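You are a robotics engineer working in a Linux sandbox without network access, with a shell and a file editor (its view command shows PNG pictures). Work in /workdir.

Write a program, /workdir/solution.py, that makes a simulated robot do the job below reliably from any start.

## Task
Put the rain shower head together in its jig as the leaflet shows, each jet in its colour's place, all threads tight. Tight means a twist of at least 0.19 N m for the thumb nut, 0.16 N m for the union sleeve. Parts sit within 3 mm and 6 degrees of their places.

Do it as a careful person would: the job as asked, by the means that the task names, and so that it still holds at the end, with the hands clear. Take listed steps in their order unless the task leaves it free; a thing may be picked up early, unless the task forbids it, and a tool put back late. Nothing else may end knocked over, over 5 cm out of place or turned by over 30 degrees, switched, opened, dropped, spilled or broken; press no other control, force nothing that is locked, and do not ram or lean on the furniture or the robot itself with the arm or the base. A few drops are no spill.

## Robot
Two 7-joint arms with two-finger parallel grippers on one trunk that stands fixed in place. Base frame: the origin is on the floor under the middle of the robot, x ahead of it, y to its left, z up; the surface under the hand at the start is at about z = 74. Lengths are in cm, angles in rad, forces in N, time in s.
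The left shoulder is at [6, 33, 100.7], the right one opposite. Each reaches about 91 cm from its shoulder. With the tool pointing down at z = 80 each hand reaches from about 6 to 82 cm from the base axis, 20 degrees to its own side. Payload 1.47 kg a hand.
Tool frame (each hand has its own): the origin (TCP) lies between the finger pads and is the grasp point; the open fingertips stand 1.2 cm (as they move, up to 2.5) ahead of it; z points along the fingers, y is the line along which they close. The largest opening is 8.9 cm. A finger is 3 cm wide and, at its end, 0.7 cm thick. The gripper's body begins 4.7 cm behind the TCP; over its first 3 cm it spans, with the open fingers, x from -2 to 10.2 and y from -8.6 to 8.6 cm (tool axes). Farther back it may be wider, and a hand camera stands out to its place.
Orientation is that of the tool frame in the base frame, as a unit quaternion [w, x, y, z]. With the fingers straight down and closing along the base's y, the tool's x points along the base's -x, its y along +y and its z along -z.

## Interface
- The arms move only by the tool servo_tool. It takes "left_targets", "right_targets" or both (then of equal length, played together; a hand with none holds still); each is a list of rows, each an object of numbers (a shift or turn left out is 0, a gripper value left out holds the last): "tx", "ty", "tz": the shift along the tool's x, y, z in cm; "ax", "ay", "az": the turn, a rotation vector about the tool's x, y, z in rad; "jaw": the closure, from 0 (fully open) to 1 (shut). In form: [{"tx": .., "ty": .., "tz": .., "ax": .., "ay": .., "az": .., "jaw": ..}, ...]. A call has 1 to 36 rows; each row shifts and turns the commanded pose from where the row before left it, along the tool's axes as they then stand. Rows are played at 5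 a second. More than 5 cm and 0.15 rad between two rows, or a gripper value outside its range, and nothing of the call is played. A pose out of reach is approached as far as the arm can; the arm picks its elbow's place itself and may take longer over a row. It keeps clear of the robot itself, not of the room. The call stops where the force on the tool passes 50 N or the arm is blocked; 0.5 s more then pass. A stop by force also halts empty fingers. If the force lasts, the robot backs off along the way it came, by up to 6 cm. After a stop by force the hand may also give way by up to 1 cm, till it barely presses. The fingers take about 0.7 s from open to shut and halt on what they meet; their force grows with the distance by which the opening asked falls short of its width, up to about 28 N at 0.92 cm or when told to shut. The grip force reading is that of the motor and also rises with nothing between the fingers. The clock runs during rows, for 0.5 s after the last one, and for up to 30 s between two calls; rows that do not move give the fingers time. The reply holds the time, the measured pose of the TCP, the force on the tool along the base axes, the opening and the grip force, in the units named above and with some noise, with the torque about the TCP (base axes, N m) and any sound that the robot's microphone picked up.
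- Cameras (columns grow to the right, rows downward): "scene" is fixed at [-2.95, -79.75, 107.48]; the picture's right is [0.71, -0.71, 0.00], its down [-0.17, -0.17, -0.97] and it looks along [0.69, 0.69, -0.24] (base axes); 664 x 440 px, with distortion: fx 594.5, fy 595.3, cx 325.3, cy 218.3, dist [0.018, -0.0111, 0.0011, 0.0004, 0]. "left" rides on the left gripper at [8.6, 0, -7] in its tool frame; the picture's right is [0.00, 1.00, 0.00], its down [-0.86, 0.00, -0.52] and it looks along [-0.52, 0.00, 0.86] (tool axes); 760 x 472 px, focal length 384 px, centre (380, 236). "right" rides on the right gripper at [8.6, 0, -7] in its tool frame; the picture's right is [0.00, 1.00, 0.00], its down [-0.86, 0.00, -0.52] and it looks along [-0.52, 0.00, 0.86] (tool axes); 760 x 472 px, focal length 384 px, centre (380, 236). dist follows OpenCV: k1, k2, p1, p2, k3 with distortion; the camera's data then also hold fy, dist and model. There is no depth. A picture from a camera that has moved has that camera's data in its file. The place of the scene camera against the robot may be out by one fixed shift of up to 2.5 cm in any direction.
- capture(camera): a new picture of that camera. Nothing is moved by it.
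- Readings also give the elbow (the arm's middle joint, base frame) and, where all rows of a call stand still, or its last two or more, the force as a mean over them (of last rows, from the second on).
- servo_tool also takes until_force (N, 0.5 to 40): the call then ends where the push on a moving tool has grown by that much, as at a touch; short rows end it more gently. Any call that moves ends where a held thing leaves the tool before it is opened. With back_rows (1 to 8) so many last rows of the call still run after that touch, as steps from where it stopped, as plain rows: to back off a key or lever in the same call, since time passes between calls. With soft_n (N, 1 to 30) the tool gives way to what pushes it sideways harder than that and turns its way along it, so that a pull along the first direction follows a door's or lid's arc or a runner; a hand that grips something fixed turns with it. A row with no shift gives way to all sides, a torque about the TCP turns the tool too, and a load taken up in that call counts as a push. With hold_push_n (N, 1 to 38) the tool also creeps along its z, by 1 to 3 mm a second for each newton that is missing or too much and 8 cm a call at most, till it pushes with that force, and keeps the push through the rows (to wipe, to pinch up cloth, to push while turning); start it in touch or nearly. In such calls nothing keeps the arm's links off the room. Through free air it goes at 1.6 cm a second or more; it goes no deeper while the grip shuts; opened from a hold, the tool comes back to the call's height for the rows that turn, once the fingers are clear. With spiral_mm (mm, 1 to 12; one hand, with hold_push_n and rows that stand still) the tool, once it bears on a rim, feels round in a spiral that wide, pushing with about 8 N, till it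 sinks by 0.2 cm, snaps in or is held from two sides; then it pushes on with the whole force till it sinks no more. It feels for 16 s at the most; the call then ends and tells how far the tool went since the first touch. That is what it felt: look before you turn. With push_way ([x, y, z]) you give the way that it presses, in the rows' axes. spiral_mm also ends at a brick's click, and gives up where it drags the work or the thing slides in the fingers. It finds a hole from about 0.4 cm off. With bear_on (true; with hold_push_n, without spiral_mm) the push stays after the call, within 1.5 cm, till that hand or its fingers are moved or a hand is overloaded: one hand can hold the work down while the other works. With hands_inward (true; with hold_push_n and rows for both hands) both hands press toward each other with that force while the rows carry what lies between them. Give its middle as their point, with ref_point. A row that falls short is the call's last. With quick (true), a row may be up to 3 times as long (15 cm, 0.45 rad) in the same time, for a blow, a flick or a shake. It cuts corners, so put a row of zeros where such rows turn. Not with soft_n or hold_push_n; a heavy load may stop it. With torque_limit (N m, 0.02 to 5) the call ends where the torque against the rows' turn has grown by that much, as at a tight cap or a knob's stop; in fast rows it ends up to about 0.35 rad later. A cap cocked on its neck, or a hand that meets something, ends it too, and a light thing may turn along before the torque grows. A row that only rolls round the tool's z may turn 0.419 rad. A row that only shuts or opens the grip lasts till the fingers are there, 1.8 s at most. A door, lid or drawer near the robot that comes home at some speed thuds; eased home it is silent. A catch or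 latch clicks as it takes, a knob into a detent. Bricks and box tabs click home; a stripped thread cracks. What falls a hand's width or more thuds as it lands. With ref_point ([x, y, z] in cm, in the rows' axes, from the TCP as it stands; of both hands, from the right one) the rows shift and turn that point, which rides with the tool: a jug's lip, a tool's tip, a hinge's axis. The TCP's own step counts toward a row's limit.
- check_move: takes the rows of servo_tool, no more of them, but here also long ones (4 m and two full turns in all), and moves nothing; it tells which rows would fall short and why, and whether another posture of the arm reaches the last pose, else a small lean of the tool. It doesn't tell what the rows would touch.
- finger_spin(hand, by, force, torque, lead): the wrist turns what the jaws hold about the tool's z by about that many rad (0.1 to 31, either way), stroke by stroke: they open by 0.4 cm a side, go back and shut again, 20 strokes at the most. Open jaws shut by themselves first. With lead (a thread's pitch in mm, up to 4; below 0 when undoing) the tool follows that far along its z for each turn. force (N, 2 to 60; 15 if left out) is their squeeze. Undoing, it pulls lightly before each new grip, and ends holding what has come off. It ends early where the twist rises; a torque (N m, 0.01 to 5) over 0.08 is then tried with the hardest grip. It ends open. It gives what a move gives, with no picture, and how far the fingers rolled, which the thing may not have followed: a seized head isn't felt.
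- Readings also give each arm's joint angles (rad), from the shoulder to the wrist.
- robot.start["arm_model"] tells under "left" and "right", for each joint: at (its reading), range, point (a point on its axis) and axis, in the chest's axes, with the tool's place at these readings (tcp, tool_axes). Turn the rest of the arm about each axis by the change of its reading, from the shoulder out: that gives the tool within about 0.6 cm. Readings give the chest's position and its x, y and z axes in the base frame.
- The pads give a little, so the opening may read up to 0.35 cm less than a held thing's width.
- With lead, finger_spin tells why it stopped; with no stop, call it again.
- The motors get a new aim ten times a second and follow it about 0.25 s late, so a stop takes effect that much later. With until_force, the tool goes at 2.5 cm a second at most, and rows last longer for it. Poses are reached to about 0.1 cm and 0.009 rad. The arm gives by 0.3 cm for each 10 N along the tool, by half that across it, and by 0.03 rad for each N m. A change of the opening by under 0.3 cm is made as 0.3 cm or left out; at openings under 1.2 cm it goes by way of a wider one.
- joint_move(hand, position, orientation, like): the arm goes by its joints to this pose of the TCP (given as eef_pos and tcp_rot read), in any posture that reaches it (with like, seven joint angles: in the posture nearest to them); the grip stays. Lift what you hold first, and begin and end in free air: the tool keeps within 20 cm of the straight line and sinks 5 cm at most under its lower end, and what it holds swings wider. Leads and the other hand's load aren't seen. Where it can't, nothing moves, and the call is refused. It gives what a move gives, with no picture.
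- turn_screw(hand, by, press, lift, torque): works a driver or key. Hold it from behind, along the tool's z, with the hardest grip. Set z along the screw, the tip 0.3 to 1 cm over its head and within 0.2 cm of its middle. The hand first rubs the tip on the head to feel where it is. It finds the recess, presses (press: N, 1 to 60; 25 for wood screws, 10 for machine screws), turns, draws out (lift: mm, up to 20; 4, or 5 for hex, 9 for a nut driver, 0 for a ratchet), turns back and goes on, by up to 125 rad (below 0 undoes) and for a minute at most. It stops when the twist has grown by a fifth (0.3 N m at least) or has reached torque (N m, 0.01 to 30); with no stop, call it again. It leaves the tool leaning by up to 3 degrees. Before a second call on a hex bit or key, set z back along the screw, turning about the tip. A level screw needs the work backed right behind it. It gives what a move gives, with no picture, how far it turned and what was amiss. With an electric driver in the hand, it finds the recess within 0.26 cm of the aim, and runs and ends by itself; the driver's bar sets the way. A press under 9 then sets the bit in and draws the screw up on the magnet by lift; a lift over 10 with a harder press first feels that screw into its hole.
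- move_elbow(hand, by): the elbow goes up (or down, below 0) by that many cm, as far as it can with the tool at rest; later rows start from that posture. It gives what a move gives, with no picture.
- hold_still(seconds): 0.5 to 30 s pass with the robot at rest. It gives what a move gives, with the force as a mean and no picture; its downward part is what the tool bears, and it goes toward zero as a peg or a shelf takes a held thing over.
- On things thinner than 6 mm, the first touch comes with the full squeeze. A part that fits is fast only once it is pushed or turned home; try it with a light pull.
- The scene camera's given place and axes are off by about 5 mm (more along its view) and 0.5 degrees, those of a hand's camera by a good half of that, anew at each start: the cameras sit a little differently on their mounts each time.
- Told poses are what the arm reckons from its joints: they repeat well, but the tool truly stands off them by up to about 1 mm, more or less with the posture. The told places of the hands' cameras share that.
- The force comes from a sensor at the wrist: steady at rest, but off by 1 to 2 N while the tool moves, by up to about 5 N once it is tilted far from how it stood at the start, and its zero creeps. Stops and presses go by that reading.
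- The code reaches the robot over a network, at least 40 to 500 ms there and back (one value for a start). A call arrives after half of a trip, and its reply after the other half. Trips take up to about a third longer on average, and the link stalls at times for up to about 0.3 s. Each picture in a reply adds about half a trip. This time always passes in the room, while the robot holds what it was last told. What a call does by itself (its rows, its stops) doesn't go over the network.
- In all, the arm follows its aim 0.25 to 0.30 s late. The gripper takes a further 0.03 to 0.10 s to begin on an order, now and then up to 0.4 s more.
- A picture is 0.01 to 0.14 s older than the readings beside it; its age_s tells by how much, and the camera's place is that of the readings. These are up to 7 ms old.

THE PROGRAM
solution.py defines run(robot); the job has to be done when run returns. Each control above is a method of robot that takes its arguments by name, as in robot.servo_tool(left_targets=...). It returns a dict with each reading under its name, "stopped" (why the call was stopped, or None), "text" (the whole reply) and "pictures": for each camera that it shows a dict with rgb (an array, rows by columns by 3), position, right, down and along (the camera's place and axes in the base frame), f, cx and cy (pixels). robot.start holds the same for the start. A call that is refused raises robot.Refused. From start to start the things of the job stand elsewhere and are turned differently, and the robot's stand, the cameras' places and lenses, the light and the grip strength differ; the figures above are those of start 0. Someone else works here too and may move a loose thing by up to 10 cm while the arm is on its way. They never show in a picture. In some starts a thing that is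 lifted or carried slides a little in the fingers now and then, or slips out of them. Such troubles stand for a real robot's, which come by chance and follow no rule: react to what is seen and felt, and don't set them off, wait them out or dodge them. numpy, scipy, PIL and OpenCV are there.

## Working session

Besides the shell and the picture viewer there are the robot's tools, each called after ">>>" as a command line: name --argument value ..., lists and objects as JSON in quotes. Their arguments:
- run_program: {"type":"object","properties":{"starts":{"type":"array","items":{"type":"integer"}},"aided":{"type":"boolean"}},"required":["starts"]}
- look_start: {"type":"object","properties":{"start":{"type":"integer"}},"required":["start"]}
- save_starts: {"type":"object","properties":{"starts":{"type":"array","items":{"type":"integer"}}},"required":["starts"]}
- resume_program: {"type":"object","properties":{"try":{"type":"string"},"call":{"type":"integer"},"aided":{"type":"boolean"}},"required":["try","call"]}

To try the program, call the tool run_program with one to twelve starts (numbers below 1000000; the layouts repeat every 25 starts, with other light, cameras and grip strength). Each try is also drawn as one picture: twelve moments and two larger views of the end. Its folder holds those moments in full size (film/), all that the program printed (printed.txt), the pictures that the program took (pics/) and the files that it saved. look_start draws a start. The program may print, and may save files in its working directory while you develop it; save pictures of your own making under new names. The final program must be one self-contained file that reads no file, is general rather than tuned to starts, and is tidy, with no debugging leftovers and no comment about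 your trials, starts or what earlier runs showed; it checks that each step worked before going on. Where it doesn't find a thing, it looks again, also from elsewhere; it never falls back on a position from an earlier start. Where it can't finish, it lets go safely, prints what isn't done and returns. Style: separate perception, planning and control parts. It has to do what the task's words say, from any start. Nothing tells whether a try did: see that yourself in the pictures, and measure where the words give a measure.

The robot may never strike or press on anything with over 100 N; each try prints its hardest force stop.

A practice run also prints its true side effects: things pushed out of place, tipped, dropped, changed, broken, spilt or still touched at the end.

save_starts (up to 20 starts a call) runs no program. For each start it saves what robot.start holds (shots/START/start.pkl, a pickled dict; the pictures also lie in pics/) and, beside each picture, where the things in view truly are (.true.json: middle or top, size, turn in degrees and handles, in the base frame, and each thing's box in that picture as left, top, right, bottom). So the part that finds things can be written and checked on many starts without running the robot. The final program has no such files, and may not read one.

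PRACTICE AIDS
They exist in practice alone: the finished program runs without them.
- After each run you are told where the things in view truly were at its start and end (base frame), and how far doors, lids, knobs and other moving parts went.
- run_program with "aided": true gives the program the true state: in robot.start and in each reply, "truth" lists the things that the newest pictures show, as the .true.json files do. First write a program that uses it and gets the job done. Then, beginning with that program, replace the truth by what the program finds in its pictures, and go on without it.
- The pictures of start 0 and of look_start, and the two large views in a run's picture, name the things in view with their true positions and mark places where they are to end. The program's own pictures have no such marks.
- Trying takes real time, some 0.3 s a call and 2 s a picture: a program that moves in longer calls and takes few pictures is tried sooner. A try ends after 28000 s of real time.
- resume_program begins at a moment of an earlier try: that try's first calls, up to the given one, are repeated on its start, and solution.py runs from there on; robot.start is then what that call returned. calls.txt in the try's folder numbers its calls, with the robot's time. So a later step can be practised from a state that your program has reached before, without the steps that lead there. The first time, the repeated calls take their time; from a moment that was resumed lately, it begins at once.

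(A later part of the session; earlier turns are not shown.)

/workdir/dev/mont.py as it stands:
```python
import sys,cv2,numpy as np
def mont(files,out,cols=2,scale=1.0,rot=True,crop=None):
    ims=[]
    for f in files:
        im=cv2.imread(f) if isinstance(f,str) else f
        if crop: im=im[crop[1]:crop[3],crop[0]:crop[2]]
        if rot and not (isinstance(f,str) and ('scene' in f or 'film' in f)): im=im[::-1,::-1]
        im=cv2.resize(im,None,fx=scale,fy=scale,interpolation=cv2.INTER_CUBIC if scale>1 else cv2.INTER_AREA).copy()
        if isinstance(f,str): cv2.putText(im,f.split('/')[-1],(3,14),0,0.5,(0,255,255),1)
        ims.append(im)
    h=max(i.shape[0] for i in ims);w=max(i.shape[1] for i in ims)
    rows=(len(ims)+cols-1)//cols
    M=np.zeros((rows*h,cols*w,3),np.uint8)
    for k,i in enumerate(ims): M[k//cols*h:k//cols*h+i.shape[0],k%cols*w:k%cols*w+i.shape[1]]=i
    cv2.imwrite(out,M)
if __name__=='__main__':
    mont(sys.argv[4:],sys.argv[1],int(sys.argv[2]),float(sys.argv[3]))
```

View /workdir/pics/a.png

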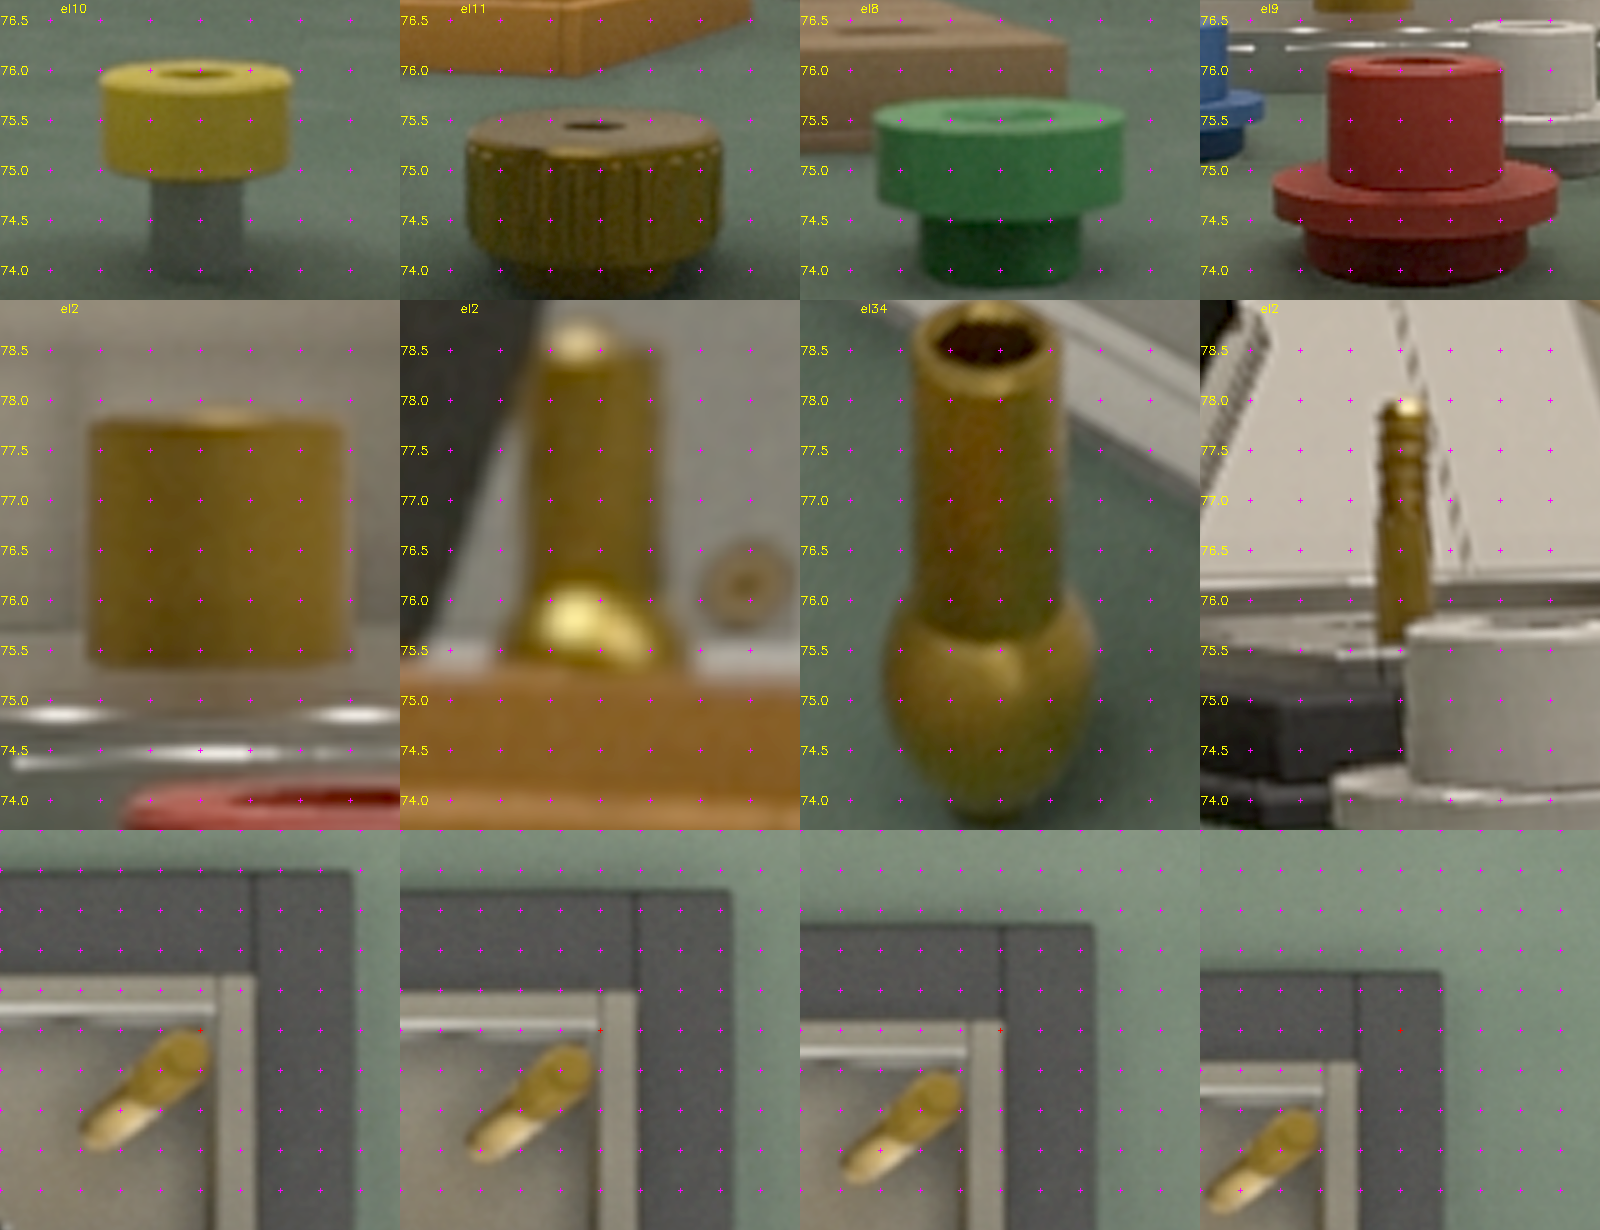

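```bash
cd /workdir; cat > dev/base.py <<'EOF'
import numpy as np, cv2, pickle, time
from scipy.spatial.transform import Rotation as Rot
np.set_printoptions(precision=2,suppress=True,linewidth=160)
def rz(a): return Rot.from_rotvec([0,0,a]).as_matrix()
def ry(a): return Rot.from_rotvec([0,a,0]).as_matrix()
def qmat(q): return Rot.from_quat([q[1],q[2],q[3],q[0]]).as_matrix()
CAM=np.array([8.6,0,-7]); ALONG=np.array([-0.517,0,0.856]); UP=np.array([0,0,1.])
OUT=np.array([[1.0,0,0],[0,-1,0],[0,0,-1]])
def pose(yaw,lean): return rz(np.radians(yaw))@ry(-np.radians(lean))@OUT
def jw(w): return float(np.clip(1-w/8.89,0,1))
class Arm:
    def __init__(s, robot, side):
        s.robot, s.side = robot, side
        s.take(robot.start if 't' in robot.start else robot.hold_still(seconds=0.5))
    def take(s, r):
        s.r=r
        s.p=np.array(r[s.side+'_eef_pos']); s.R=qmat(r[s.side+'_tcp_rot']); s.F=np.array(r[s.side+'_ft_force'])
        return r
    def rows(s,p,R,step=4.5,turn=0.14,jaw=None):
        p=np.array(p,float)
        rv=Rot.from_matrix(s.R.T@R).as_rotvec()
        n=int(max(1,np.ceil(np.linalg.norm(p-s.p)/step),np.ceil(np.linalg.norm(rv)/turn)))
        out=[]
        for i in range(n):
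            Ri=s.R@Rot.from_rotvec(rv*i/n).as_matrix()
            t=Ri.T@(p-s.p)/n
            row=dict(zip(['tx','ty','tz','ax','ay','az'],map(float,[*t,*(rv/n)])))
            if jaw is not None: row['jaw']=jaw
            out.append(row)
        return out
    def sv(s,rows,**kw): return s.take(s.robot.servo_tool(**{s.side+'_targets':rows},**kw))
    def go(s,p,R=None,step=4.5,jaw=None,**kw):
        if R is None: R=s.R
        rows=s.rows(p,R,step,jaw=jaw)
        for i in range(0,len(rows),36):
            r=s.sv(rows[i:i+36],**kw)
            if r['stopped']: s.st('STOP'); return r
        if np.linalg.norm(s.p-p)>0.5: print('short',p,s.p-p)
        return r
    def fine(s,p,R=None,tol=0.035):
        for k in range(5):
            if np.linalg.norm((s.p-p)[:2])<tol and abs(s.p[2]-p[2])<0.08: break
            s.go(p,R)
        print('fine',k,s.p-p)
    def st(a,tag=''):
        r=a.r;s=a.side
        print(tag,r['t'],r[s+'_eef_pos'],'F',r[s+'_ft_force'],'T',r[s+'_torque'],'w',r[s+'_gripper_width'],r[s+'_gripper_force'],(r['stopped'] or '')[:90],{k:v for k,v in r.items() if k not in('t','text','stopped','pictures','truth') and not k.startswith(('left_','right_','chest','left joints','right joints'))} or '')
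    def cap(a,*names):
        r=a.robot.capture(camera=a.side)
        for t in r.get('truth',[]):
            if t['name'] in names and np.linalg.norm(np.array(t['centre'])-a.p)<11: print('   true',t['name'],t['centre'],t['yaw'],t['tilt'],t['foot_top_z'])
        return r
def grasp_tcp(xy,zlow,yaw,lean):
    R=pose(yaw,lean); s=-0.9*min(1,lean/25)
    return np.array([*xy,zlow+(1.5+s)*np.sin(np.radians(lean))])-R@[s,0,2.5],R
def pick(a,xy,zlow,yaw,lean,w):
    p,R=grasp_tcp(xy,zlow,yaw,lean)
    a.go([*p[:2],86],R,jaw=jw(w+1.6)); a.go(p+UP*1.5,R,2); a.go(p,R,0.7)
    a.sv([{'jaw':1}]); a.st('grip'); off=a.p-[*xy,74]
    a.go([*p[:2],86],R,2); a.st('lift')
    return off
def probe(a,p,R,dz=0.1,fmax=20,n=20):
    p=np.array(p)
    for k in range(n):
        d=a.R.T@[0,0,-dz]
        a.sv([dict(tx=d[0],ty=d[1],tz=d[2])]); a.st(f' dz {a.p-p}')
        if abs(a.F[2])>fmax: break
def setup(L,R):
    L.go([45,35,98],pose(-90,0)); L.go([48,35,95],pose(0,10)); R.go([45,-35,98],pose(90,0)); R.go([48,-35,95],pose(0,10))
EOF
cat dev/base.py > solution.py; cat >> solution.py <<'EOF'
JR=np.array([66.73,-2.92,74.94]); JL=np.array([66.87,-3.04,74.88])
def run(robot):
    L,R=Arm(robot,'left'),Arm(robot,'right'); setup(L,R)
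    a=R
    off=pick(a,[52.9,-0.2],75.0,30,20,1.8); a.cap('rain jet'); Q=pose(30,20)
    p=JR+[4.2,-4.2,-0.55]+off
    a.go(p+UP*6,Q); a.go(p+UP*1.0,Q,2); a.fine(p+UP*0.7,Q); a.cap('rain jet')
    probe(a,p,Q,0.15); a.cap('rain jet'); probe(a,p,Q,-0.15,100,6)
    a.sv([{'jaw':jw(2.8)}]); a.go(p+UP*8,Q); a.cap('rain jet')
    print('SEAL')
    g=np.array([67.2,-24.9])+(rz(np.radians(-4))@[0,-7.25,0])[:2]
    off=pick(a,g,74.7,-4,10,0.6); a.cap('seal frame'); Q=pose(0,10)
    p=JR+[0,-7.25,0]+rz(np.radians(4))@off
    a.go(p+UP*8,Q,2); a.go(p+UP*3.5,Q,2);a.cap('seal frame'); a.go(p+UP*1.2,Q,1); a.fine(p+UP*0.9,Q); a.cap('seal frame')
    probe(a,p,Q,0.15); a.cap('seal frame')
    a.sv([{'jaw':jw(1.4)}]); a.st(); a.go(p+UP*8,Q); a.cap('seal frame')
    a.go([48,-35,92],pose(0,10))
    a=L
    print('COVER')
    off=pick(a,[69.6,21.3],75.6,-24,10,2.6); a.cap('back cover'); Q=pose(-27,10)
    p=JL+[0,0,0.5]+rz(np.radians(-3))@off
    a.go(p+UP*7,Q,2); a.go(p+UP*3.5,Q,2);a.cap('back cover'); a.go(p+UP*2.2,Q,1); a.fine(p+UP*1.9,Q); a.cap('back cover')
    probe(a,p,Q,0.2); a.cap('back cover')
    a.sv([{'jaw':jw(4)}]); a.st(); a.go(p+UP*8,Q); a.cap('back cover')
    a.go([48,35,92],pose(0,10))
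    print('.'*2500)
EOF
```

```text
(no output)
```

>>> run_program --starts '[0]' --aided true

```text
start 0: the program ran to its end; ended at 147 s after 105 calls; force stops 0; side effects: none; picture: runs/005_start0/film.png
truly, at the start (base frame, cm): rain jet middle [47.2, 32.6, 75.0], turned -116.0 degrees; mist jet middle [47.0, 2.6, 75.0], turned 56.0 degrees; rain jet middle [52.9, -0.2, 75.0], turned -140.0 degrees; mist jet middle [52.8, 6.8, 75.0], turned 92.0 degrees; massage jet middle [46.2, 20.0, 75.0], turned 33.0 degrees; mist jet middle [52.0, 18.3, 75.0], turned -176.0 degrees; rain jet middle [56.9, 29.4, 75.0], turned -160.0 degrees; mist jet middle [60.8, 42.0, 75.0], turned -113.0 degrees; rain jet middle [53.3, 23.7, 75.0], turned 150.0 degrees; seal frame middle [67.2, -24.9, 74.8], turned -94.0 degrees; back cover middle [69.6, 21.3, 75.9], turned 93.0 degrees; flow limiter middle [49.1, -43.5, 74.8], turned -130.0 degrees; ball joint middle [79.3, -22.9, 76.3], turned -105.0 degrees; inlet filter middle [57.2, -54.3, 75.0], turned -144.0 degrees; thumb nut middle [45.3, -36.3, 74.8], turned -9.0 degrees; thumb nut middle [48.5, -30.9, 74.8], turned -112.0 degrees
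truly, at the end (base frame, cm): rain jet middle [47.2, 32.6, 75.0], turned -116.0 degrees; mist jet middle [47.0, 2.6, 75.0], turned 56.0 degrees; mist jet middle [52.8, 6.8, 75.0], turned 92.0 degrees; massage jet middle [46.2, 20.0, 75.0], turned 33.0 degrees; mist jet middle [52.0, 18.3, 75.0], turned -176.0 degrees; rain jet middle [56.9, 29.4, 75.0], turned -160.0 degrees; mist jet middle [60.8, 42.0, 75.0], turned -113.0 degrees; rain jet middle [53.3, 23.7, 75.0], turned 150.0 degrees; seal frame middle [66.9, -3.2, 76.1], turned -90.0 degrees; back cover middle [66.9, -2.9, 78.2], turned 90.0 degrees; flow limiter middle [49.1, -43.5, 74.8], turned -130.0 degrees; ball joint middle [79.3, -22.9, 76.3], turned -105.0 degrees; inlet filter middle [57.2, -54.3, 75.0], turned -144.0 degrees; thumb nut middle [45.3, -36.3, 74.8], turned -9.0 degrees; thumb nut middle [48.5, -30.9, 74.8], turned -112.0 degrees; thumb nut middle [52.2, -12.0, 74.8], turned -75.0 degrees
..................................................................................................................................................................................................................................................................................................................................................................................................................................................................................................................................................................................................................................................................................................................................................................................................................................................................................................................................................................................................................................................................................................................................................................................................................................................................................................................................................................................................................................................................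.................................................................................................................................................................................................................................................................................................................................................................................................................................................................................................................................................................................................................................................................................................................................................................................................................................................................................................................................................................................................................................................................................................................................
```

```bash
cd /workdir; D=$(ls -d runs/* | tail -1); echo $D; cut -c1-230 $D/printed.txt | head -n -1; python3 dev/mont.py pics/a.png 4 0.6 $(ls $D/pics/*.png | tail -n +4)
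```

```text
runs/005_start0
grip 22.6 [52.79, -0.33, 77.82] F [0.8, 0.2, 1.7] T [0.08, -0.1, 0.03] w 1.43 28.1  
lift 24.5 [52.75, -0.25, 85.94] F [-0.2, 0.0, -0.2] T [0.01, -0.04, 0.02] w 1.43 27.8  
   true rain jet [52.9, -0.2, 83.2] -130.0 4 [82.0, 84.3]
fine 1 [ 0.03  0.   -0.01]
   true rain jet [71.0, -7.1, 76.1] -130.0 3 [75.0, 77.3]
 dz [0.01 0.   0.55] 32.6 [70.83, -7.25, 78.76] F [-0.1, -0.1, 0.0] T [0.0, -0.03, 0.01] w 1.43 28.0  
 dz [0.02 0.   0.34] 33.7 [70.84, -7.25, 78.55] F [-0.1, -0.2, -0.1] T [0.01, -0.05, 0.01] w 1.43 27.6  
 dz [0.01 0.01 0.24] 34.8 [70.83, -7.24, 78.45] F [-0.1, -0.2, -0.2] T [0.02, -0.03, 0.02] w 1.43 27.5  
 dz [0.03 0.02 0.08] 35.9 [70.85, -7.23, 78.29] F [-0.2, -0.3, 0.3] T [0.06, -0.06, 0.02] w 1.43 27.6  
 dz [0.05 0.04 0.09] 37.1 [70.87, -7.21, 78.3] F [-0.2, -0.7, 1.7] T [0.04, -0.06, 0.02] w 1.43 27.8  
 dz [0.04 0.03 0.07] 38.1 [70.86, -7.22, 78.28] F [-0.3, 0.0, 4.0] T [0.08, -0.1, 0.02] w 1.43 28.1  
 dz [0.05 0.01 0.05] 39.2 [70.87, -7.24, 78.26] F [-2.8, -1.4, 6.1] T [0.06, -0.03, 0.03] w 1.43 28.5  
 dz [ 0.06 -0.01  0.  ] 40.3 [70.88, -7.26, 78.21] F [-4.2, -1.8, 7.8] T [0.02, 0.0, 0.02] w 1.4 27.4  
 dz [ 0.07 -0.01  0.  ] 41.4 [70.89, -7.26, 78.21] F [-5.2, -2.0, 9.1] T [0.01, -0.01, 0.01] w 1.4 27.4  
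 dz [0.08 0.   0.  ] 42.5 [70.9, -7.25, 78.21] F [-6.7, -2.6, 11.8] T [0.0, 0.05, 0.01] w 1.4 27.8  
 dz [0.08 0.   0.  ] 43.6 [70.9, -7.25, 78.21] F [-5.6, -1.7, 12.4] T [0.0, 0.06, 0.0] w 1.4 28.1  
 dz [ 0.09  0.   -0.02] 44.7 [70.91, -7.25, 78.19] F [-7.2, -2.2, 14.7] T [0.02, 0.07, 0.01] w 1.4 28.3  
 dz [ 0.1   0.01 -0.02] 45.7 [70.92, -7.24, 78.19] F [-8.2, -2.6, 16.3] T [0.02, 0.12, 0.02] w 1.4 27.8  
 dz [ 0.1   0.   -0.05] 46.8 [70.92, -7.25, 78.16] F [-10.1, -3.3, 18.9] T [0.0, 0.15, 0.01] w 1.4 27.6  
 dz [ 0.11  0.01 -0.05] 47.9 [70.93, -7.24, 78.16] F [-9.6, -3.9, 20.0] T [-0.03, 0.15, 0.01] w 1.4 28.2  
 dz [ 0.12  0.01 -0.06] 48.9 [70.94, -7.24, 78.15] F [-10.5, -4.3, 21.5] T [-0.03, 0.17, 0.01] w 1.4 28.4  
   true rain jet [71.1, -7.1, 75.5] -128.0 0 [74.4, 76.5]
 dz [ 0.12  0.01 -0.06] 50.5 [70.94, -7.24, 78.15] F [-9.9, -4.1, 20.3] T [-0.01, 0.13, 0.04] w 1.4 27.4  
 dz [ 0.12  0.02 -0.06] 51.6 [70.94, -7.23, 78.15] F [-9.1, -3.9, 18.8] T [0.01, 0.1, 0.04] w 1.4 27.6  
 dz [ 0.12  0.02 -0.06] 52.7 [70.94, -7.23, 78.15] F [-7.4, -3.2, 16.1] T [0.01, 0.04, 0.03] w 1.4 27.6  
 dz [ 0.12  0.02 -0.06] 53.8 [70.94, -7.23, 78.15] F [-6.5, -2.8, 14.7] T [0.03, 0.01, 0.04] w 1.4 27.8  
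 dz [ 0.12  0.02 -0.06] 54.8 [70.94, -7.23, 78.15] F [-4.8, -2.2, 12.1] T [0.05, -0.03, 0.03] w 1.4 27.8  
 dz [ 0.12  0.02 -0.06] 55.9 [70.94, -7.23, 78.15] F [-3.9, -1.9, 10.6] T [0.06, -0.07, 0.02] w 1.4 27.7  
short [70.82 -7.25 86.21] [ 0.03 -0.19 -0.75]
   true rain jet [71.1, -7.3, 75.5] -129.0 0 [74.4, 76.5]
SEAL
grip 68.0 [66.64, -32.14, 77.49] F [-0.4, 0.0, -0.3] T [0.01, -0.04, 0.01] w 0.36 25.9  
lift 69.9 [66.59, -32.18, 86.02] F [0.0, 0.0, -0.9] T [-0.03, -0.02, 0.01] w 0.36 25.6  
   true seal frame [67.1, -25.0, 83.3] -94.0 0 [82.5, 84.2]
   true seal frame [66.7, -2.9, 79.2] -90.0 0 [78.3, 80.1]
fine 4 [ 0.05 -0.04  0.06]
   true seal frame [66.8, -3.0, 76.6] -90.0 1 [75.6, 77.5]
 dz [ 0.11 -0.04  0.72] 84.2 [66.79, -10.22, 79.15] F [-0.2, 0.0, -0.6] T [-0.04, -0.03, 0.01] w 0.39 25.6  
 dz [ 0.09 -0.04  0.57] 85.2 [66.77, -10.22, 79.0] F [0.0, 0.0, -0.6] T [-0.04, 0.0, 0.0] w 0.39 25.9  
 dz [ 0.06 -0.04  0.46] 86.3 [66.74, -10.22, 78.89] F [0.0, 0.1, -0.7] T [-0.05, -0.01, 0.0] w 0.39 25.6  
 dz [ 0.07 -0.06  0.32] 87.4 [66.75, -10.24, 78.75] F [0.1, 0.0, -0.5] T [-0.02, 0.02, 0.01] w 0.39 25.0  
 dz [ 0.1  -0.09  0.13] 88.5 [66.78, -10.27, 78.56] F [0.1, 0.1, 0.0] T [0.03, -0.01, -0.02] w 0.36 25.5  
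 dz [ 0.05 -0.03  0.05] 89.5 [66.73, -10.21, 78.48] F [-0.1, -0.4, 1.0] T [0.03, 0.09, 0.0] w 0.36 25.6  
 dz [ 0.09 -0.02  0.05] 90.6 [66.77, -10.2, 78.48] F [-1.1, -0.4, 4.9] T [-0.03, 0.27, 0.0] w 0.36 25.7  
 dz [ 0.13 -0.02  0.03] 91.7 [66.81, -10.2, 78.46] F [-1.5, 0.1, 4.3] T [-0.04, -0.27, 0.0] w 0.36 25.7  
 dz [ 0.13 -0.03  0.02] 92.8 [66.81, -10.21, 78.45] F [-3.6, -0.6, 8.2] T [-0.05, -0.19, -0.01] w 0.36 25.7  
 dz [ 0.13 -0.03  0.02] 93.9 [66.81, -10.21, 78.45] F [-3.0, -1.2, 10.0] T [-0.06, 0.18, 0.05] w 0.36 25.2  
 dz [ 0.14 -0.02  0.01] 95.0 [66.82, -10.2, 78.44] F [-3.0, -1.5, 10.9] T [-0.07, -0.14, 0.02] w 0.36 25.8  
 dz [ 0.15 -0.02  0.01] 96.0 [66.83, -10.2, 78.44] F [-5.4, -2.1, 14.3] T [-0.09, 0.16, 0.03] w 0.36 25.9  
 dz [ 0.16 -0.01  0.01] 97.1 [66.84, -10.19, 78.44] F [-6.9, -2.6, 16.7] T [-0.1, 0.14, 0.03] w 0.36 25.7  
 dz [ 0.18 -0.01  0.  ] 98.2 [66.86, -10.19, 78.43] F [-7.8, -3.1, 18.2] T [-0.08, 0.13, 0.03] w 0.36 26.1  
 dz [ 0.2   0.01 -0.03] 99.3 [66.88, -10.17, 78.4] F [-9.4, -3.5, 20.6] T [-0.11, 0.07, 0.02] w 0.39 26.1  
   true seal frame [67.0, -2.9, 75.8] -90.0 0 [75.0, 76.6]
 102.7 [66.83, -10.19, 78.43] F [-0.3, -2.1, -0.6] T [-0.03, -0.01, -0.01] w 1.43 1.4  
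short [ 66.68 -10.18  86.43] [-0.05 -0.08 -1.42]
COVER
grip 115.2 [69.45, 21.31, 78.33] F [0.3, 0.1, 0.0] T [0.0, 0.0, -0.03] w 2.68 27.6  
lift 117.0 [69.56, 21.36, 86.0] F [0.2, 0.4, -2.7] T [-0.06, 0.05, -0.01] w 2.68 28.0  
   true back cover [69.7, 21.3, 83.6] 93.0 0 [81.7, 85.5]
   true back cover [66.9, -3.1, 80.8] 90.0 0 [78.8, 82.7]
fine 1 [-0.01 -0.03 -0.06]
   true back cover [66.9, -3.1, 79.2] 90.0 0 [77.2, 81.2]
 dz [ 0.01 -0.05  1.64] 126.9 [66.73, -3.07, 81.35] F [0.2, 0.0, -3.1] T [0.0, 0.04, -0.01] w 2.68 27.7  
 dz [ 0.01 -0.03  1.47] 128.0 [66.73, -3.05, 81.18] F [0.3, 0.1, -3.3] T [-0.02, 0.05, 0.0] w 2.68 28.3  
 dz [ 0.04 -0.05  1.45] 129.0 [66.76, -3.07, 81.16] F [-0.6, 0.7, 0.2] T [-0.01, 0.01, 0.04] w 2.68 28.5  
 dz [ 0.01 -0.04  1.44] 130.2 [66.73, -3.06, 81.15] F [0.6, -0.3, 3.2] T [-0.09, 0.12, 0.01] w 2.68 27.7  
 dz [ 0.01 -0.03  1.44] 131.2 [66.73, -3.05, 81.15] F [-0.6, 0.5, 5.7] T [-0.03, 0.1, -0.01] w 2.68 27.9  
 dz [ 0.01 -0.03  1.44] 132.3 [66.73, -3.05, 81.15] F [-2.3, 1.4, 8.4] T [-0.01, 0.13, 0.02] w 2.68 27.9  
 dz [ 0.02 -0.04  1.44] 133.4 [66.74, -3.06, 81.15] F [-3.6, 2.2, 10.7] T [-0.01, 0.12, 0.02] w 2.68 28.1  
 dz [0.17 0.03 1.29] 134.4 [66.89, -2.99, 81.0] F [-2.4, 3.1, 11.3] T [-0.09, 0.16, 0.04] w 2.68 28.4  
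 dz [0.19 0.03 1.22] 135.5 [66.91, -2.99, 80.93] F [-3.7, 3.8, 13.0] T [-0.09, 0.18, 0.05] w 2.68 27.9  
 dz [0.19 0.03 1.21] 136.6 [66.91, -2.99, 80.92] F [-4.0, 3.7, 15.5] T [-0.08, 0.21, 0.05] w 2.68 28.0  
 dz [0.2  0.02 1.19] 137.7 [66.92, -3.0, 80.9] F [-5.3, 4.5, 18.1] T [-0.06, 0.28, 0.05] w 2.68 27.5  
 dz [0.2  0.02 1.19] 138.8 [66.92, -3.0, 80.9] F [-5.9, 6.0, 20.5] T [-0.02, 0.33, 0.04] w 2.68 27.4  
   true back cover [67.0, -3.0, 78.8] 90.0 0 [76.8, 80.8]
 141.8 [66.89, -2.91, 80.95] F [0.1, 0.1, 0.0] T [-0.02, 0.02, 0.0] w 3.95 0.0  
short [66.72 -3.02 87.71] [-0.23 -0.19 -1.74]
   true back cover [66.9, -2.9, 78.2] 90.0 6 [75.5, 81.0]
```

View /workdir/pics/a.png

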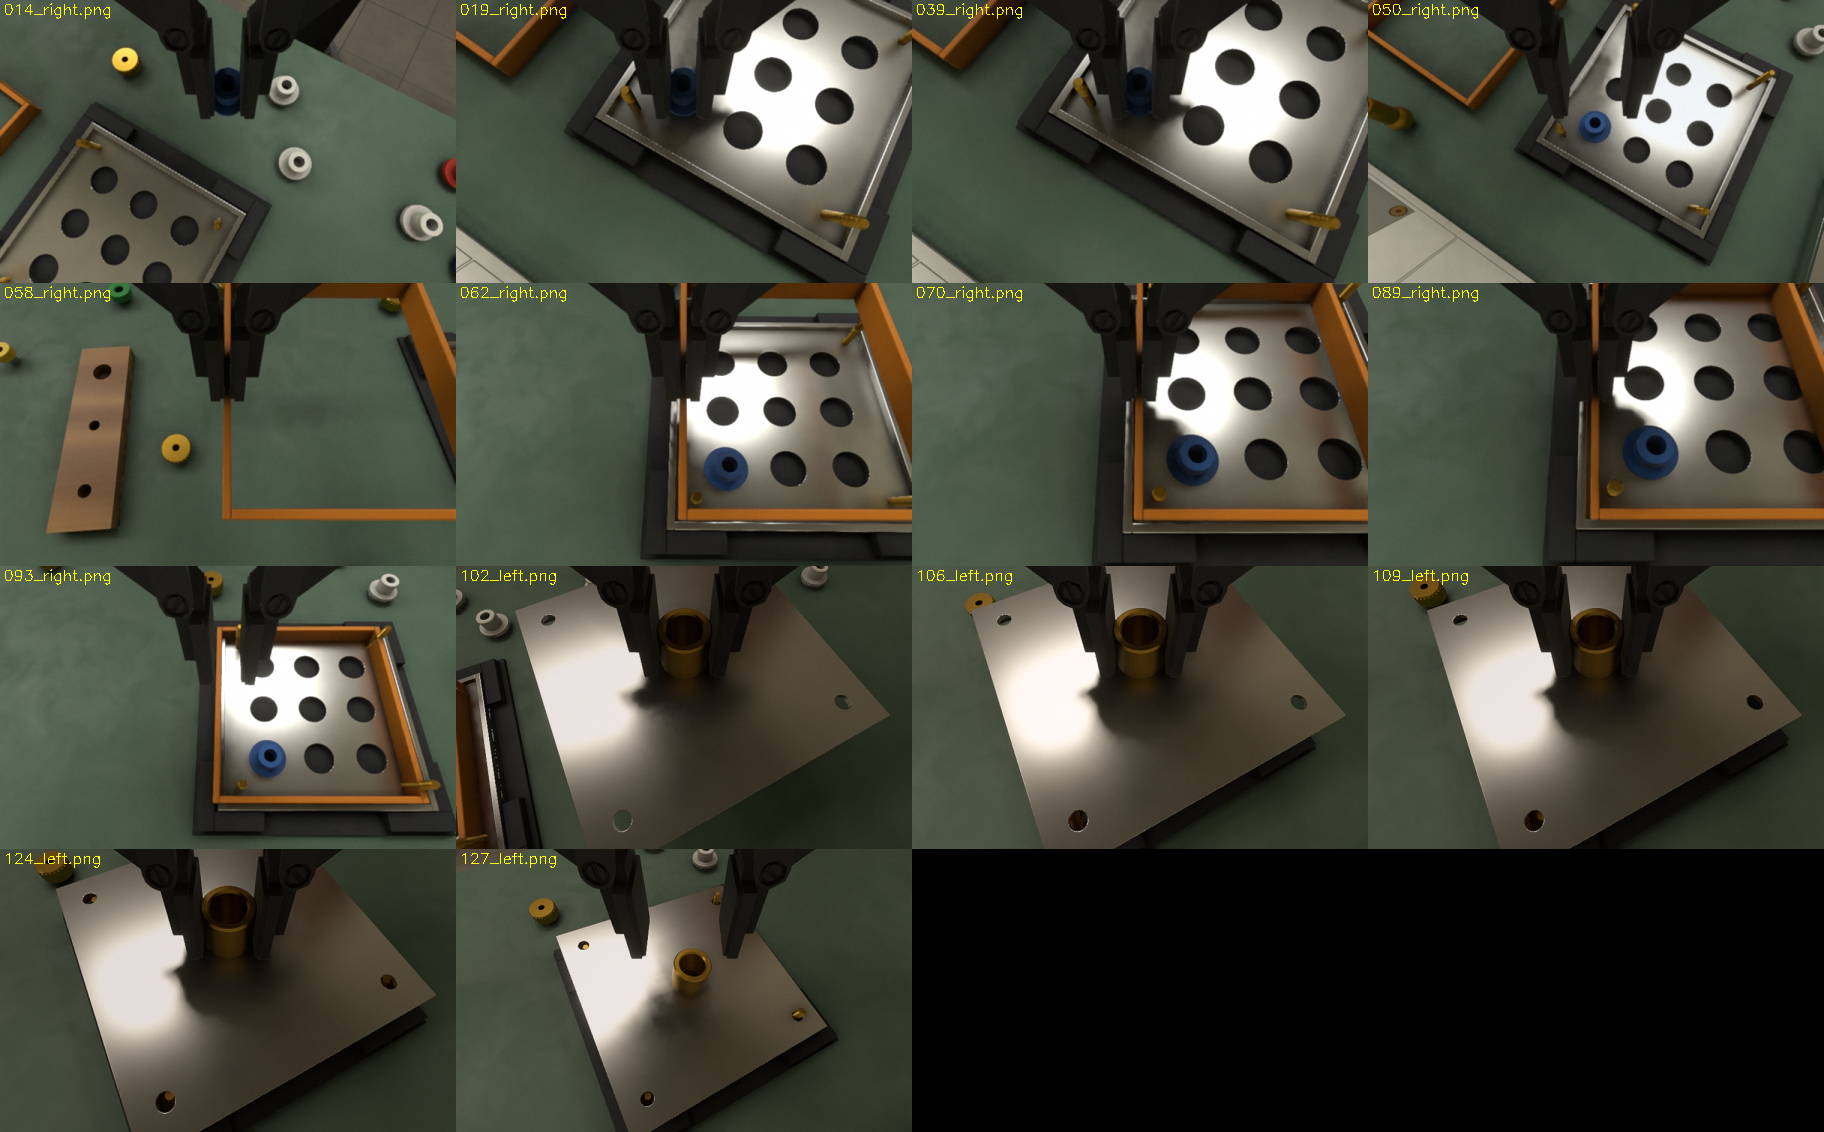

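```bash
cd /workdir; grep capture runs/005_start0/calls.txt | tr '\n' ';'; cat >> dev/base.py <<'EOF'
def push(a,n,rows=8,**kw):
    a.sv([{}]*rows,hold_push_n=n,push_way=[float(v) for v in a.R.T@-UP],**kw); a.st(f'push {n} {kw}')
    print('   ',[l for l in a.r['text'].split('\n') if not l.startswith(('left','right','chest','t:'))], a.r.get(a.side+'_mean force'))
def rel(a,d,n=1,**kw):
    d=a.R.T@np.array(d)/n
    return a.sv([dict(tx=d[0],ty=d[1],tz=d[2])]*n,**kw)
def pick(a,xy,zlow,yaw,lean,w,shut=None):
    p,R=grasp_tcp(xy,zlow,yaw,lean)
    a.go([*p[:2],86],R,jaw=jw(w+1.6)); a.go(p+UP*1.5,R,2); a.go(p+UP*0.5,R,0.5);a.go(p,R,0.25)
    a.sv([{'jaw':jw(w+0.4)},{'jaw':1 if shut is None else jw(shut)}]); a.st('grip'); off=a.p-[*xy,74]
    a.go([*p[:2],86],R,2); a.st('lift')
    return off
JR=np.array([66.73,-2.92,74.94]); JL=np.array([66.87,-3.04,74.88])
EOF
cat dev/base.py > solution.py; cat >> solution.py <<'EOF'
import sys
def run(robot):
    sys.stdout=open('log.txt','w',buffering=1)
    L,R=Arm(robot,'left'),Arm(robot,'right'); setup(L,R)
    a=R
    for xy,h,kw in (([52.85,-0.2],[4.2,-4.2],{}),([46.95,2.6],[0,-4.2],{'soft_n':2})):
        off=pick(a,xy,75.0,30,20,1.8,1.25); a.cap('rain jet','mist jet'); Q=pose(30,20)
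        p=JR+[*h,-0.55]+off
        a.go(p+UP*6,Q); a.go(p+UP*1.0,Q,2); a.fine(p+UP*0.7,Q); print(p)
        a.go(p-UP*0.3,Q,0.1,until_force=3)
        push(a,4,**kw); push(a,15,12,**kw); a.cap('rain jet','mist jet')
        for k in range(4): rel(a,UP*0.2); a.st('pull')
        a.cap('rain jet','mist jet'); push(a,4,**kw)
        a.sv([{'jaw':jw(2.6)}]);a.st(); a.go(p+UP*8,Q); a.cap('rain jet','mist jet')
    print('SEAL')
    g=np.array([67.15,-24.9])+(rz(np.radians(-4))@[0,-7.25,0])[:2]
    off=pick(a,g,74.7,-4,10,0.6); Q=pose(0,10)
    p=JR+[0,-7.25,0]+rz(np.radians(4))@off
    a.go(p+UP*8,Q,2); a.go(p+UP*3.5,Q,2); a.go(p+UP*1.2,Q,1); a.fine(p+UP*0.9,Q); print(p)
    a.go(p-UP*0.3,Q,0.1,until_force=3); push(a,4);push(a,20,12,soft_n=2)
    for k in range(4): rel(a,UP*0.2); a.st('pull')
    a.cap('seal frame'); push(a,4)
    a.sv([{'jaw':jw(1.4)}]); a.st(); a.go(p+UP*8,Q,2); a.cap('seal frame')
    a.go([48,-35,92],pose(0,10))
    a=L
    print('COVER')
    off=pick(a,[69.7,21.25],75.6,-24,10,2.6); Q=pose(-27,10)
    p=JL+[0,0,0.5]+rz(np.radians(-3))@off
    a.go(p+UP*7,Q,2); a.go(p+UP*3.5,Q,2); a.go(p+UP*2.2,Q,1); a.fine(p+UP*1.9,Q); a.cap('back cover');print(p)
    a.go(p-UP*0.3,Q,0.1,until_force=4); a.cap('back cover'); push(a,12,spiral_mm=4); a.cap('back cover')
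    for k in range(4): rel(a,UP*0.2); a.st('pull')
    push(a,6)
    a.sv([{'jaw':jw(4)}]); a.st(); a.go(p+UP*8,Q); a.cap('back cover')
    a.go([48,35,92],pose(0,10))
    a=R
    print('NUT')
    off=pick(a,[48.45,-30.9],74.4,20,0,2.5); Q=pose(20,0)
    p=np.array([*(JR[:2]+[-6.3,-6.3]),78])+off
    a.go(p+UP*6,Q); a.cap('thumb nut'); a.go(p+UP*1.0,Q,2); a.fine(p+UP*0.5,Q); print(p); a.cap('thumb nut')
    a.go(p-UP*1.3,Q,0.1,until_force=3); a.cap('thumb nut'); push(a,8,spiral_mm=3); a.cap('thumb nut')
EOF
```

```text
10 24.9 s capture;14 31.4 s capture;31 49.3 s capture;40 59.5 s capture;46 70.3 s capture;49 75.5 s capture;56 82.9 s capture;72 99.6 s capture;75 105.1 s capture;82 117.4 s capture;85 122.7 s capture;88 125.6 s capture;101 139.1 s capture;104 143.7 s capture;
```

>>> run_program --starts '[0]' --aided true

```text
start 0: the program ran to its end; ended at 215 s after 114 calls; force stops 0; side effects: rh nut1 is still touched; picture: runs/006_start0/film.png
truly, at the start (base frame, cm): rain jet middle [47.2, 32.6, 75.0], turned -116.0 degrees; mist jet middle [47.0, 2.6, 75.0], turned 56.0 degrees; rain jet middle [52.9, -0.2, 75.0], turned -140.0 degrees; mist jet middle [52.8, 6.8, 75.0], turned 92.0 degrees; massage jet middle [46.2, 20.0, 75.0], turned 33.0 degrees; mist jet middle [52.0, 18.3, 75.0], turned -176.0 degrees; rain jet middle [56.9, 29.4, 75.0], turned -160.0 degrees; mist jet middle [60.8, 42.0, 75.0], turned -113.0 degrees; rain jet middle [53.3, 23.7, 75.0], turned 150.0 degrees; seal frame middle [67.2, -24.9, 74.8], turned -94.0 degrees; back cover middle [69.6, 21.3, 75.9], turned 93.0 degrees; flow limiter middle [49.1, -43.5, 74.8], turned -130.0 degrees; ball joint middle [79.3, -22.9, 76.3], turned -105.0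 degrees; inlet filter middle [57.2, -54.3, 75.0], turned -144.0 degrees; thumb nut middle [45.3, -36.3, 74.8], turned -9.0 degrees; thumb nut middle [48.5, -30.9, 74.8], turned -112.0 degrees
truly, at the end (base frame, cm): rain jet middle [47.2, 32.6, 75.0], turned -116.0 degrees; mist jet middle [52.8, 6.8, 75.0], turned 92.0 degrees; massage jet middle [46.2, 20.0, 75.0], turned 33.0 degrees; mist jet middle [52.0, 18.3, 75.0], turned -176.0 degrees; rain jet middle [56.9, 29.4, 75.0], turned -160.0 degrees; mist jet middle [60.8, 42.0, 75.0], turned -113.0 degrees; rain jet middle [53.3, 23.7, 75.0], turned 150.0 degrees; seal frame middle [66.8, -3.3, 76.0], turned -90.0 degrees; back cover middle [66.8, -2.9, 78.2], turned 89.0 degrees; flow limiter middle [49.1, -43.5, 74.8], turned -130.0 degrees; ball joint middle [79.3, -22.9, 76.3], turned -105.0 degrees; inlet filter middle [57.2, -54.3, 75.0], turned -144.0 degrees; thumb nut middle [45.3, -36.3, 74.8], turned -9.0 degrees; thumb nut middle [60.7, -9.2, 79.0], turned -113.0 degrees; thumb nut middle [52.2, -12.0, 74.8], turned -75.0 degrees; thumb nut middle [68.3, -36.8, 74.8], turned -128.0 degrees
```

```bash
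cd /workdir; D=$(ls -d runs/* | tail -1); echo $D; ls $D; cut -c1-330 $(find $D -name log.txt); python3 dev/mont.py pics/a.png 4 0.6 $(ls $D/pics/*.png | tail -n 8)
```

```text
runs/006_start0
calls.txt
film
film.png
log.txt
pics
printed.txt
solution.py
grip 23.6 [52.78, -0.27, 77.91] F [-0.3, -0.2, 0.0] T [0.04, -0.07, 0.01] w 1.61 7.6  
lift 25.5 [52.65, -0.39, 85.99] F [-0.1, -0.1, 0.2] T [0.01, -0.04, 0.03] w 1.61 7.3  
   true rain jet [52.8, -0.3, 83.1] -140.0 1 [82.1, 84.2]
fine 1 [-0.02 -0.02  0.02]
[70.86 -7.19 78.3 ]
STOP 33.8 [70.86, -7.18, 78.34] F [0.1, -0.3, 0.3] T [0.03, 0.0, 0.03] w 1.51 5.8 stopped in row 10 (right hand): the force on the tool changed by as much as was asked; the {'stopped in row 10 (right hand)': "the force on the tool changed by as much as was asked; the commanded pose now lies on the row's line, as far along as the
push 4 {} 36.2 [70.9, -7.16, 78.21] F [-1.3, -0.7, 3.3] T [0.01, -0.02, 0.01] w 1.51 5.4  
    [] [-1.32, -0.72, 3.09]
push 15 {} 39.5 [71.04, -7.14, 78.12] F [-7.8, -3.5, 15.9] T [-0.01, 0.27, 0.0] w 1.56 6.7  
    [] [-6.53, -2.33, 13.63]
   true rain jet [71.1, -7.1, 75.4] -128.0 2 [74.3, 76.5]
pull 41.1 [71.04, -7.13, 78.15] F [-3.7, -1.2, 12.2] T [-0.02, 0.06, 0.01] w 1.51 6.4  
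pull 42.2 [71.04, -7.13, 78.15] F [-1.8, -0.5, 9.3] T [-0.03, 0.01, 0.0] w 1.51 6.8  
pull 43.3 [71.04, -7.13, 78.15] F [0.0, 0.0, 6.3] T [0.01, -0.08, 0.01] w 1.51 6.5  
pull 44.4 [71.04, -7.13, 78.15] F [1.7, 0.5, 3.8] T [0.04, -0.1, 0.02] w 1.51 6.3  
   true rain jet [71.1, -7.1, 75.5] -128.0 0 [74.4, 76.5]
push 4 {} 47.4 [71.03, -7.13, 78.15] F [1.4, 0.4, 3.7] T [0.05, -0.1, 0.02] w 1.51 6.0  
    [] [1.54, 0.52, 3.8]
 49.1 [70.96, -7.09, 78.13] F [-1.2, 1.0, -0.2] T [0.06, 0.0, 0.04] w 2.55 0.2  
   true rain jet [71.0, -7.2, 75.5] -128.0 0 [74.4, 76.5]
grip 60.6 [46.84, 2.51, 77.88] F [0.0, -0.4, -0.1] T [0.07, -0.01, 0.03] w 1.51 7.1  
lift 62.5 [46.83, 2.47, 86.07] F [-0.2, -0.3, -0.2] T [0.06, -0.03, 0.02] w 1.51 7.2  
   true mist jet [47.0, 2.6, 83.2] 53.0 0 [82.2, 84.2]
fine 2 [-0.01 -0.02  0.07]
[66.62 -7.21 78.27]
STOP 70.5 [66.64, -7.23, 78.77] F [-0.5, -0.3, 0.0] T [0.02, 0.0, 0.02] w 1.51 7.7 stopped in row 5 (right hand): the force on the tool changed by as much as was asked; the  {'stopped in row 5 (right hand)': "the force on the tool changed by as much as was asked; the commanded pose now lies on the row's line, as far along as the
push 4 {'soft_n': 2} 73.0 [66.67, -7.25, 78.26] F [-1.2, -1.3, 3.6] T [0.0, 0.0, 0.03] w 1.51 7.5  
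    [] [-1.42, -0.99, 2.45]
push 15 {'soft_n': 2} 76.3 [66.7, -7.25, 78.13] F [-2.0, -1.3, 15.1] T [0.03, 0.11, 0.01] w 1.64 10.4  
    [] [-2.68, -1.53, 12.9]
   true mist jet [66.9, -7.2, 75.4] 53.0 1 [74.3, 76.5]
   true rain jet [71.1, -7.2, 75.5] -128.0 0 [74.4, 76.5]
pull 78.1 [66.71, -7.26, 78.14] F [0.8, -0.1, 11.8] T [0.09, 0.08, 0.01] w 1.61 9.1  
pull 79.1 [66.7, -7.26, 78.14] F [1.9, 0.4, 9.4] T [0.06, 0.01, 0.01] w 1.61 10.1  
pull 80.2 [66.68, -7.28, 78.15] F [3.2, 0.9, 6.8] T [0.06, -0.01, 0.01] w 1.56 9.3  
pull 81.3 [66.62, -7.28, 78.16] F [2.9, 0.8, 4.5] T [0.0, -0.05, 0.03] w 1.51 8.4  
   true mist jet [66.8, -7.2, 75.5] 53.0 1 [74.4, 76.5]
   true rain jet [71.1, -7.2, 75.5] -128.0 0 [74.4, 76.5]
push 4 {'soft_n': 2} 84.3 [66.57, -7.28, 78.16] F [1.0, 0.3, 4.1] T [-0.01, -0.05, 0.04] w 1.51 8.0  
    [] [1.48, 0.5, 4.09]
 86.0 [66.57, -7.3, 78.14] F [-0.1, -0.3, 0.0] T [0.05, -0.02, 0.03] w 2.55 0.0  
short [66.62 -7.21 86.27] [-0.17 -0.09 -0.56]
   true mist jet [66.8, -7.2, 75.5] 53.0 0 [74.4, 76.5]
SEAL
grip 98.6 [66.56, -32.09, 77.38] F [-0.2, 0.0, -0.2] T [-0.02, -0.03, 0.03] w 0.39 25.9  
lift 100.5 [66.49, -32.19, 86.0] F [-0.2, 0.1, -1.0] T [-0.05, -0.03, 0.0] w 0.36 25.3  
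fine 1 [0.01 0.01 0.05]
[ 66.64 -10.13  78.32]
STOP 111.6 [66.69, -10.1, 78.38] F [0.7, -0.1, 0.0] T [0.01, -0.02, -0.08] w 0.39 25.5 stopped in row 13 (right hand): the force on the tool changed by as much as was asked; the {'stopped in row 13 (right hand)': "the force on the tool changed by as much as was asked; the commanded pose now lies on the row's line, as far along a
push 4 {} 114.0 [66.69, -10.08, 78.37] F [-2.5, 0.1, 3.5] T [-0.02, -0.25, 0.01] w 0.39 25.6  
    [] [-0.68, -0.77, 3.22]
push 20 {'soft_n': 2} 117.3 [66.63, -10.09, 78.31] F [-1.1, -0.2, 18.6] T [0.02, -0.07, 0.03] w 0.36 25.6  
    [] [-3.08, -1.02, 17.29]
pull 118.5 [66.62, -10.09, 78.3] F [0.3, 0.4, 16.1] T [0.02, -0.13, -0.04] w 0.39 25.6  
pull 119.5 [66.61, -10.09, 78.3] F [1.1, 0.9, 14.1] T [0.04, -0.05, -0.03] w 0.39 26.1  
pull 120.6 [66.61, -10.1, 78.3] F [5.4, 2.1, 8.4] T [0.06, -0.44, -0.08] w 0.39 25.8  
pull 121.7 [66.59, -10.1, 78.3] F [3.7, 1.5, 7.4] T [0.04, -0.43, -0.08] w 0.39 26.1  
   true seal frame [66.8, -2.9, 75.8] -90.0 0 [75.0, 76.6]
push 4 {} 124.7 [66.45, -10.17, 78.3] F [4.2, 2.4, 3.7] T [0.05, -0.16, -0.18] w 0.39 25.7  
    [] [4.93, 2.18, 3.9]
 127.0 [66.42, -10.28, 78.19] F [-0.5, -1.2, -0.9] T [-0.04, -0.02, -0.02] w 1.4 1.3  
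COVER
grip 141.1 [69.65, 21.29, 78.39] F [0.4, 0.7, -0.2] T [-0.02, 0.03, 0.09] w 2.68 28.2  
lift 142.8 [69.59, 21.27, 85.99] F [0.3, 0.1, -2.9] T [0.0, 0.05, -0.01] w 2.68 28.3  
fine 1 [-0.   -0.    0.08]
   true back cover [66.7, -3.0, 79.2] 90.0 0 [77.3, 81.2]
[66.82 -3.   79.77]
STOP 153.6 [66.82, -3.0, 80.85] F [-0.2, 0.7, -2.3] T [-0.1, 0.04, 0.05] w 2.68 27.5 stopped in row 12 (left hand): the force on the tool changed by as much as was asked; the  {'stopped in row 12 (left hand)': "the force on the tool changed by as much as was asked; the commanded pose now lies on the row's line, as far along as t
   true back cover [66.8, -3.0, 78.4] 90.0 1 [76.4, 80.5]
push 12 {'spiral_mm': 4} 162.0 [66.84, -2.78, 80.41] F [-0.4, 1.2, -1.4] T [-0.19, 0.01, -0.01] w 2.68 27.9 stopped in row 8 (left hand): it sank and bears again, or is held from two sides; the comm {'the left tool went since the first touch': [0.03, 0.2, -0.48], 'stopped in row 8 (left hand)': 'it sank and bears again, or is he
    ['the left tool went since the first touch: [0.03, 0.2, -0.48]', 'stopped in row 8 (left hand): it sank and bears again, or is held from two sides; the commanded pose is now the measured one'] [0.01, 2.38, 4.69]
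   true back cover [66.7, -2.9, 78.3] 90.0 6 [75.5, 81.0]
pull 163.6 [66.81, -2.81, 80.5] F [-0.1, 0.4, -2.9] T [-0.08, 0.01, -0.01] w 2.68 28.1  
pull 164.7 [66.86, -2.8, 80.73] F [0.5, 0.3, -3.3] T [-0.05, 0.07, -0.02] w 2.68 28.1  
pull 165.8 [66.84, -2.77, 80.96] F [0.2, 0.2, -3.5] T [-0.04, 0.02, -0.01] w 2.68 27.7  
pull 166.8 [66.88, -2.8, 81.17] F [0.1, 0.2, -3.0] T [-0.01, 0.04, -0.01] w 2.68 27.4  
push 6 {} 169.3 [66.95, -2.83, 80.38] F [-1.2, 1.0, 3.0] T [-0.07, 0.11, 0.0] w 2.68 27.8  
    [] [-0.62, 0.83, 0.73]
 171.6 [66.94, -2.83, 80.45] F [0.1, 0.6, -0.4] T [-0.1, 0.02, -0.01] w 3.95 0.1  
short [66.82 -3.   87.77] [-0.07 -0.06 -0.57]
   true back cover [66.8, -3.0, 78.2] 90.0 6 [75.5, 81.0]
NUT
grip 185.2 [48.47, -30.92, 76.9] F [0.2, -0.2, -0.3] T [0.03, 0.03, 0.01] w 2.47 28.4  
lift 187.2 [48.41, -30.9, 86.03] F [0.0, 0.1, -0.6] T [0.0, 0.0, -0.01] w 2.47 27.7  
   true thumb nut [60.5, -9.1, 84.7] -112.0 0 [84.0, 85.5]
fine 2 [ 0.02 -0.01  0.06]
[60.45 -9.24 80.9 ]
   true thumb nut [60.5, -9.2, 79.3] -111.0 0 [78.6, 80.1]
STOP 196.1 [60.5, -9.23, 81.21] F [0.5, 0.3, 0.4] T [-0.02, 0.0, 0.01] w 2.47 28.3 stopped in row 6 (right hand): the force on the tool changed by as much as was asked; the  {'stopped in row 6 (right hand)': "the force on the tool changed by as much as was asked; the commanded pose now lies on the row's line, as far along as the
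   true thumb nut [60.5, -9.2, 79.1] -111.0 0 [78.3, 79.8]
push 8 {'spiral_mm': 3} 214.2 [60.63, -9.15, 81.09] F [0.2, 2.3, 6.1] T [-0.01, -0.05, 0.01] w 2.47 28.1  {'the right tool went since the first touch': [0.1, 0.07, -0.05]}
    ['the right tool went since the first touch: [0.1, 0.07, -0.05]'] [0.0, 0.3, 7.05]
   true thumb nut [60.7, -9.2, 79.0] -113.0 2 [78.2, 79.8]
```

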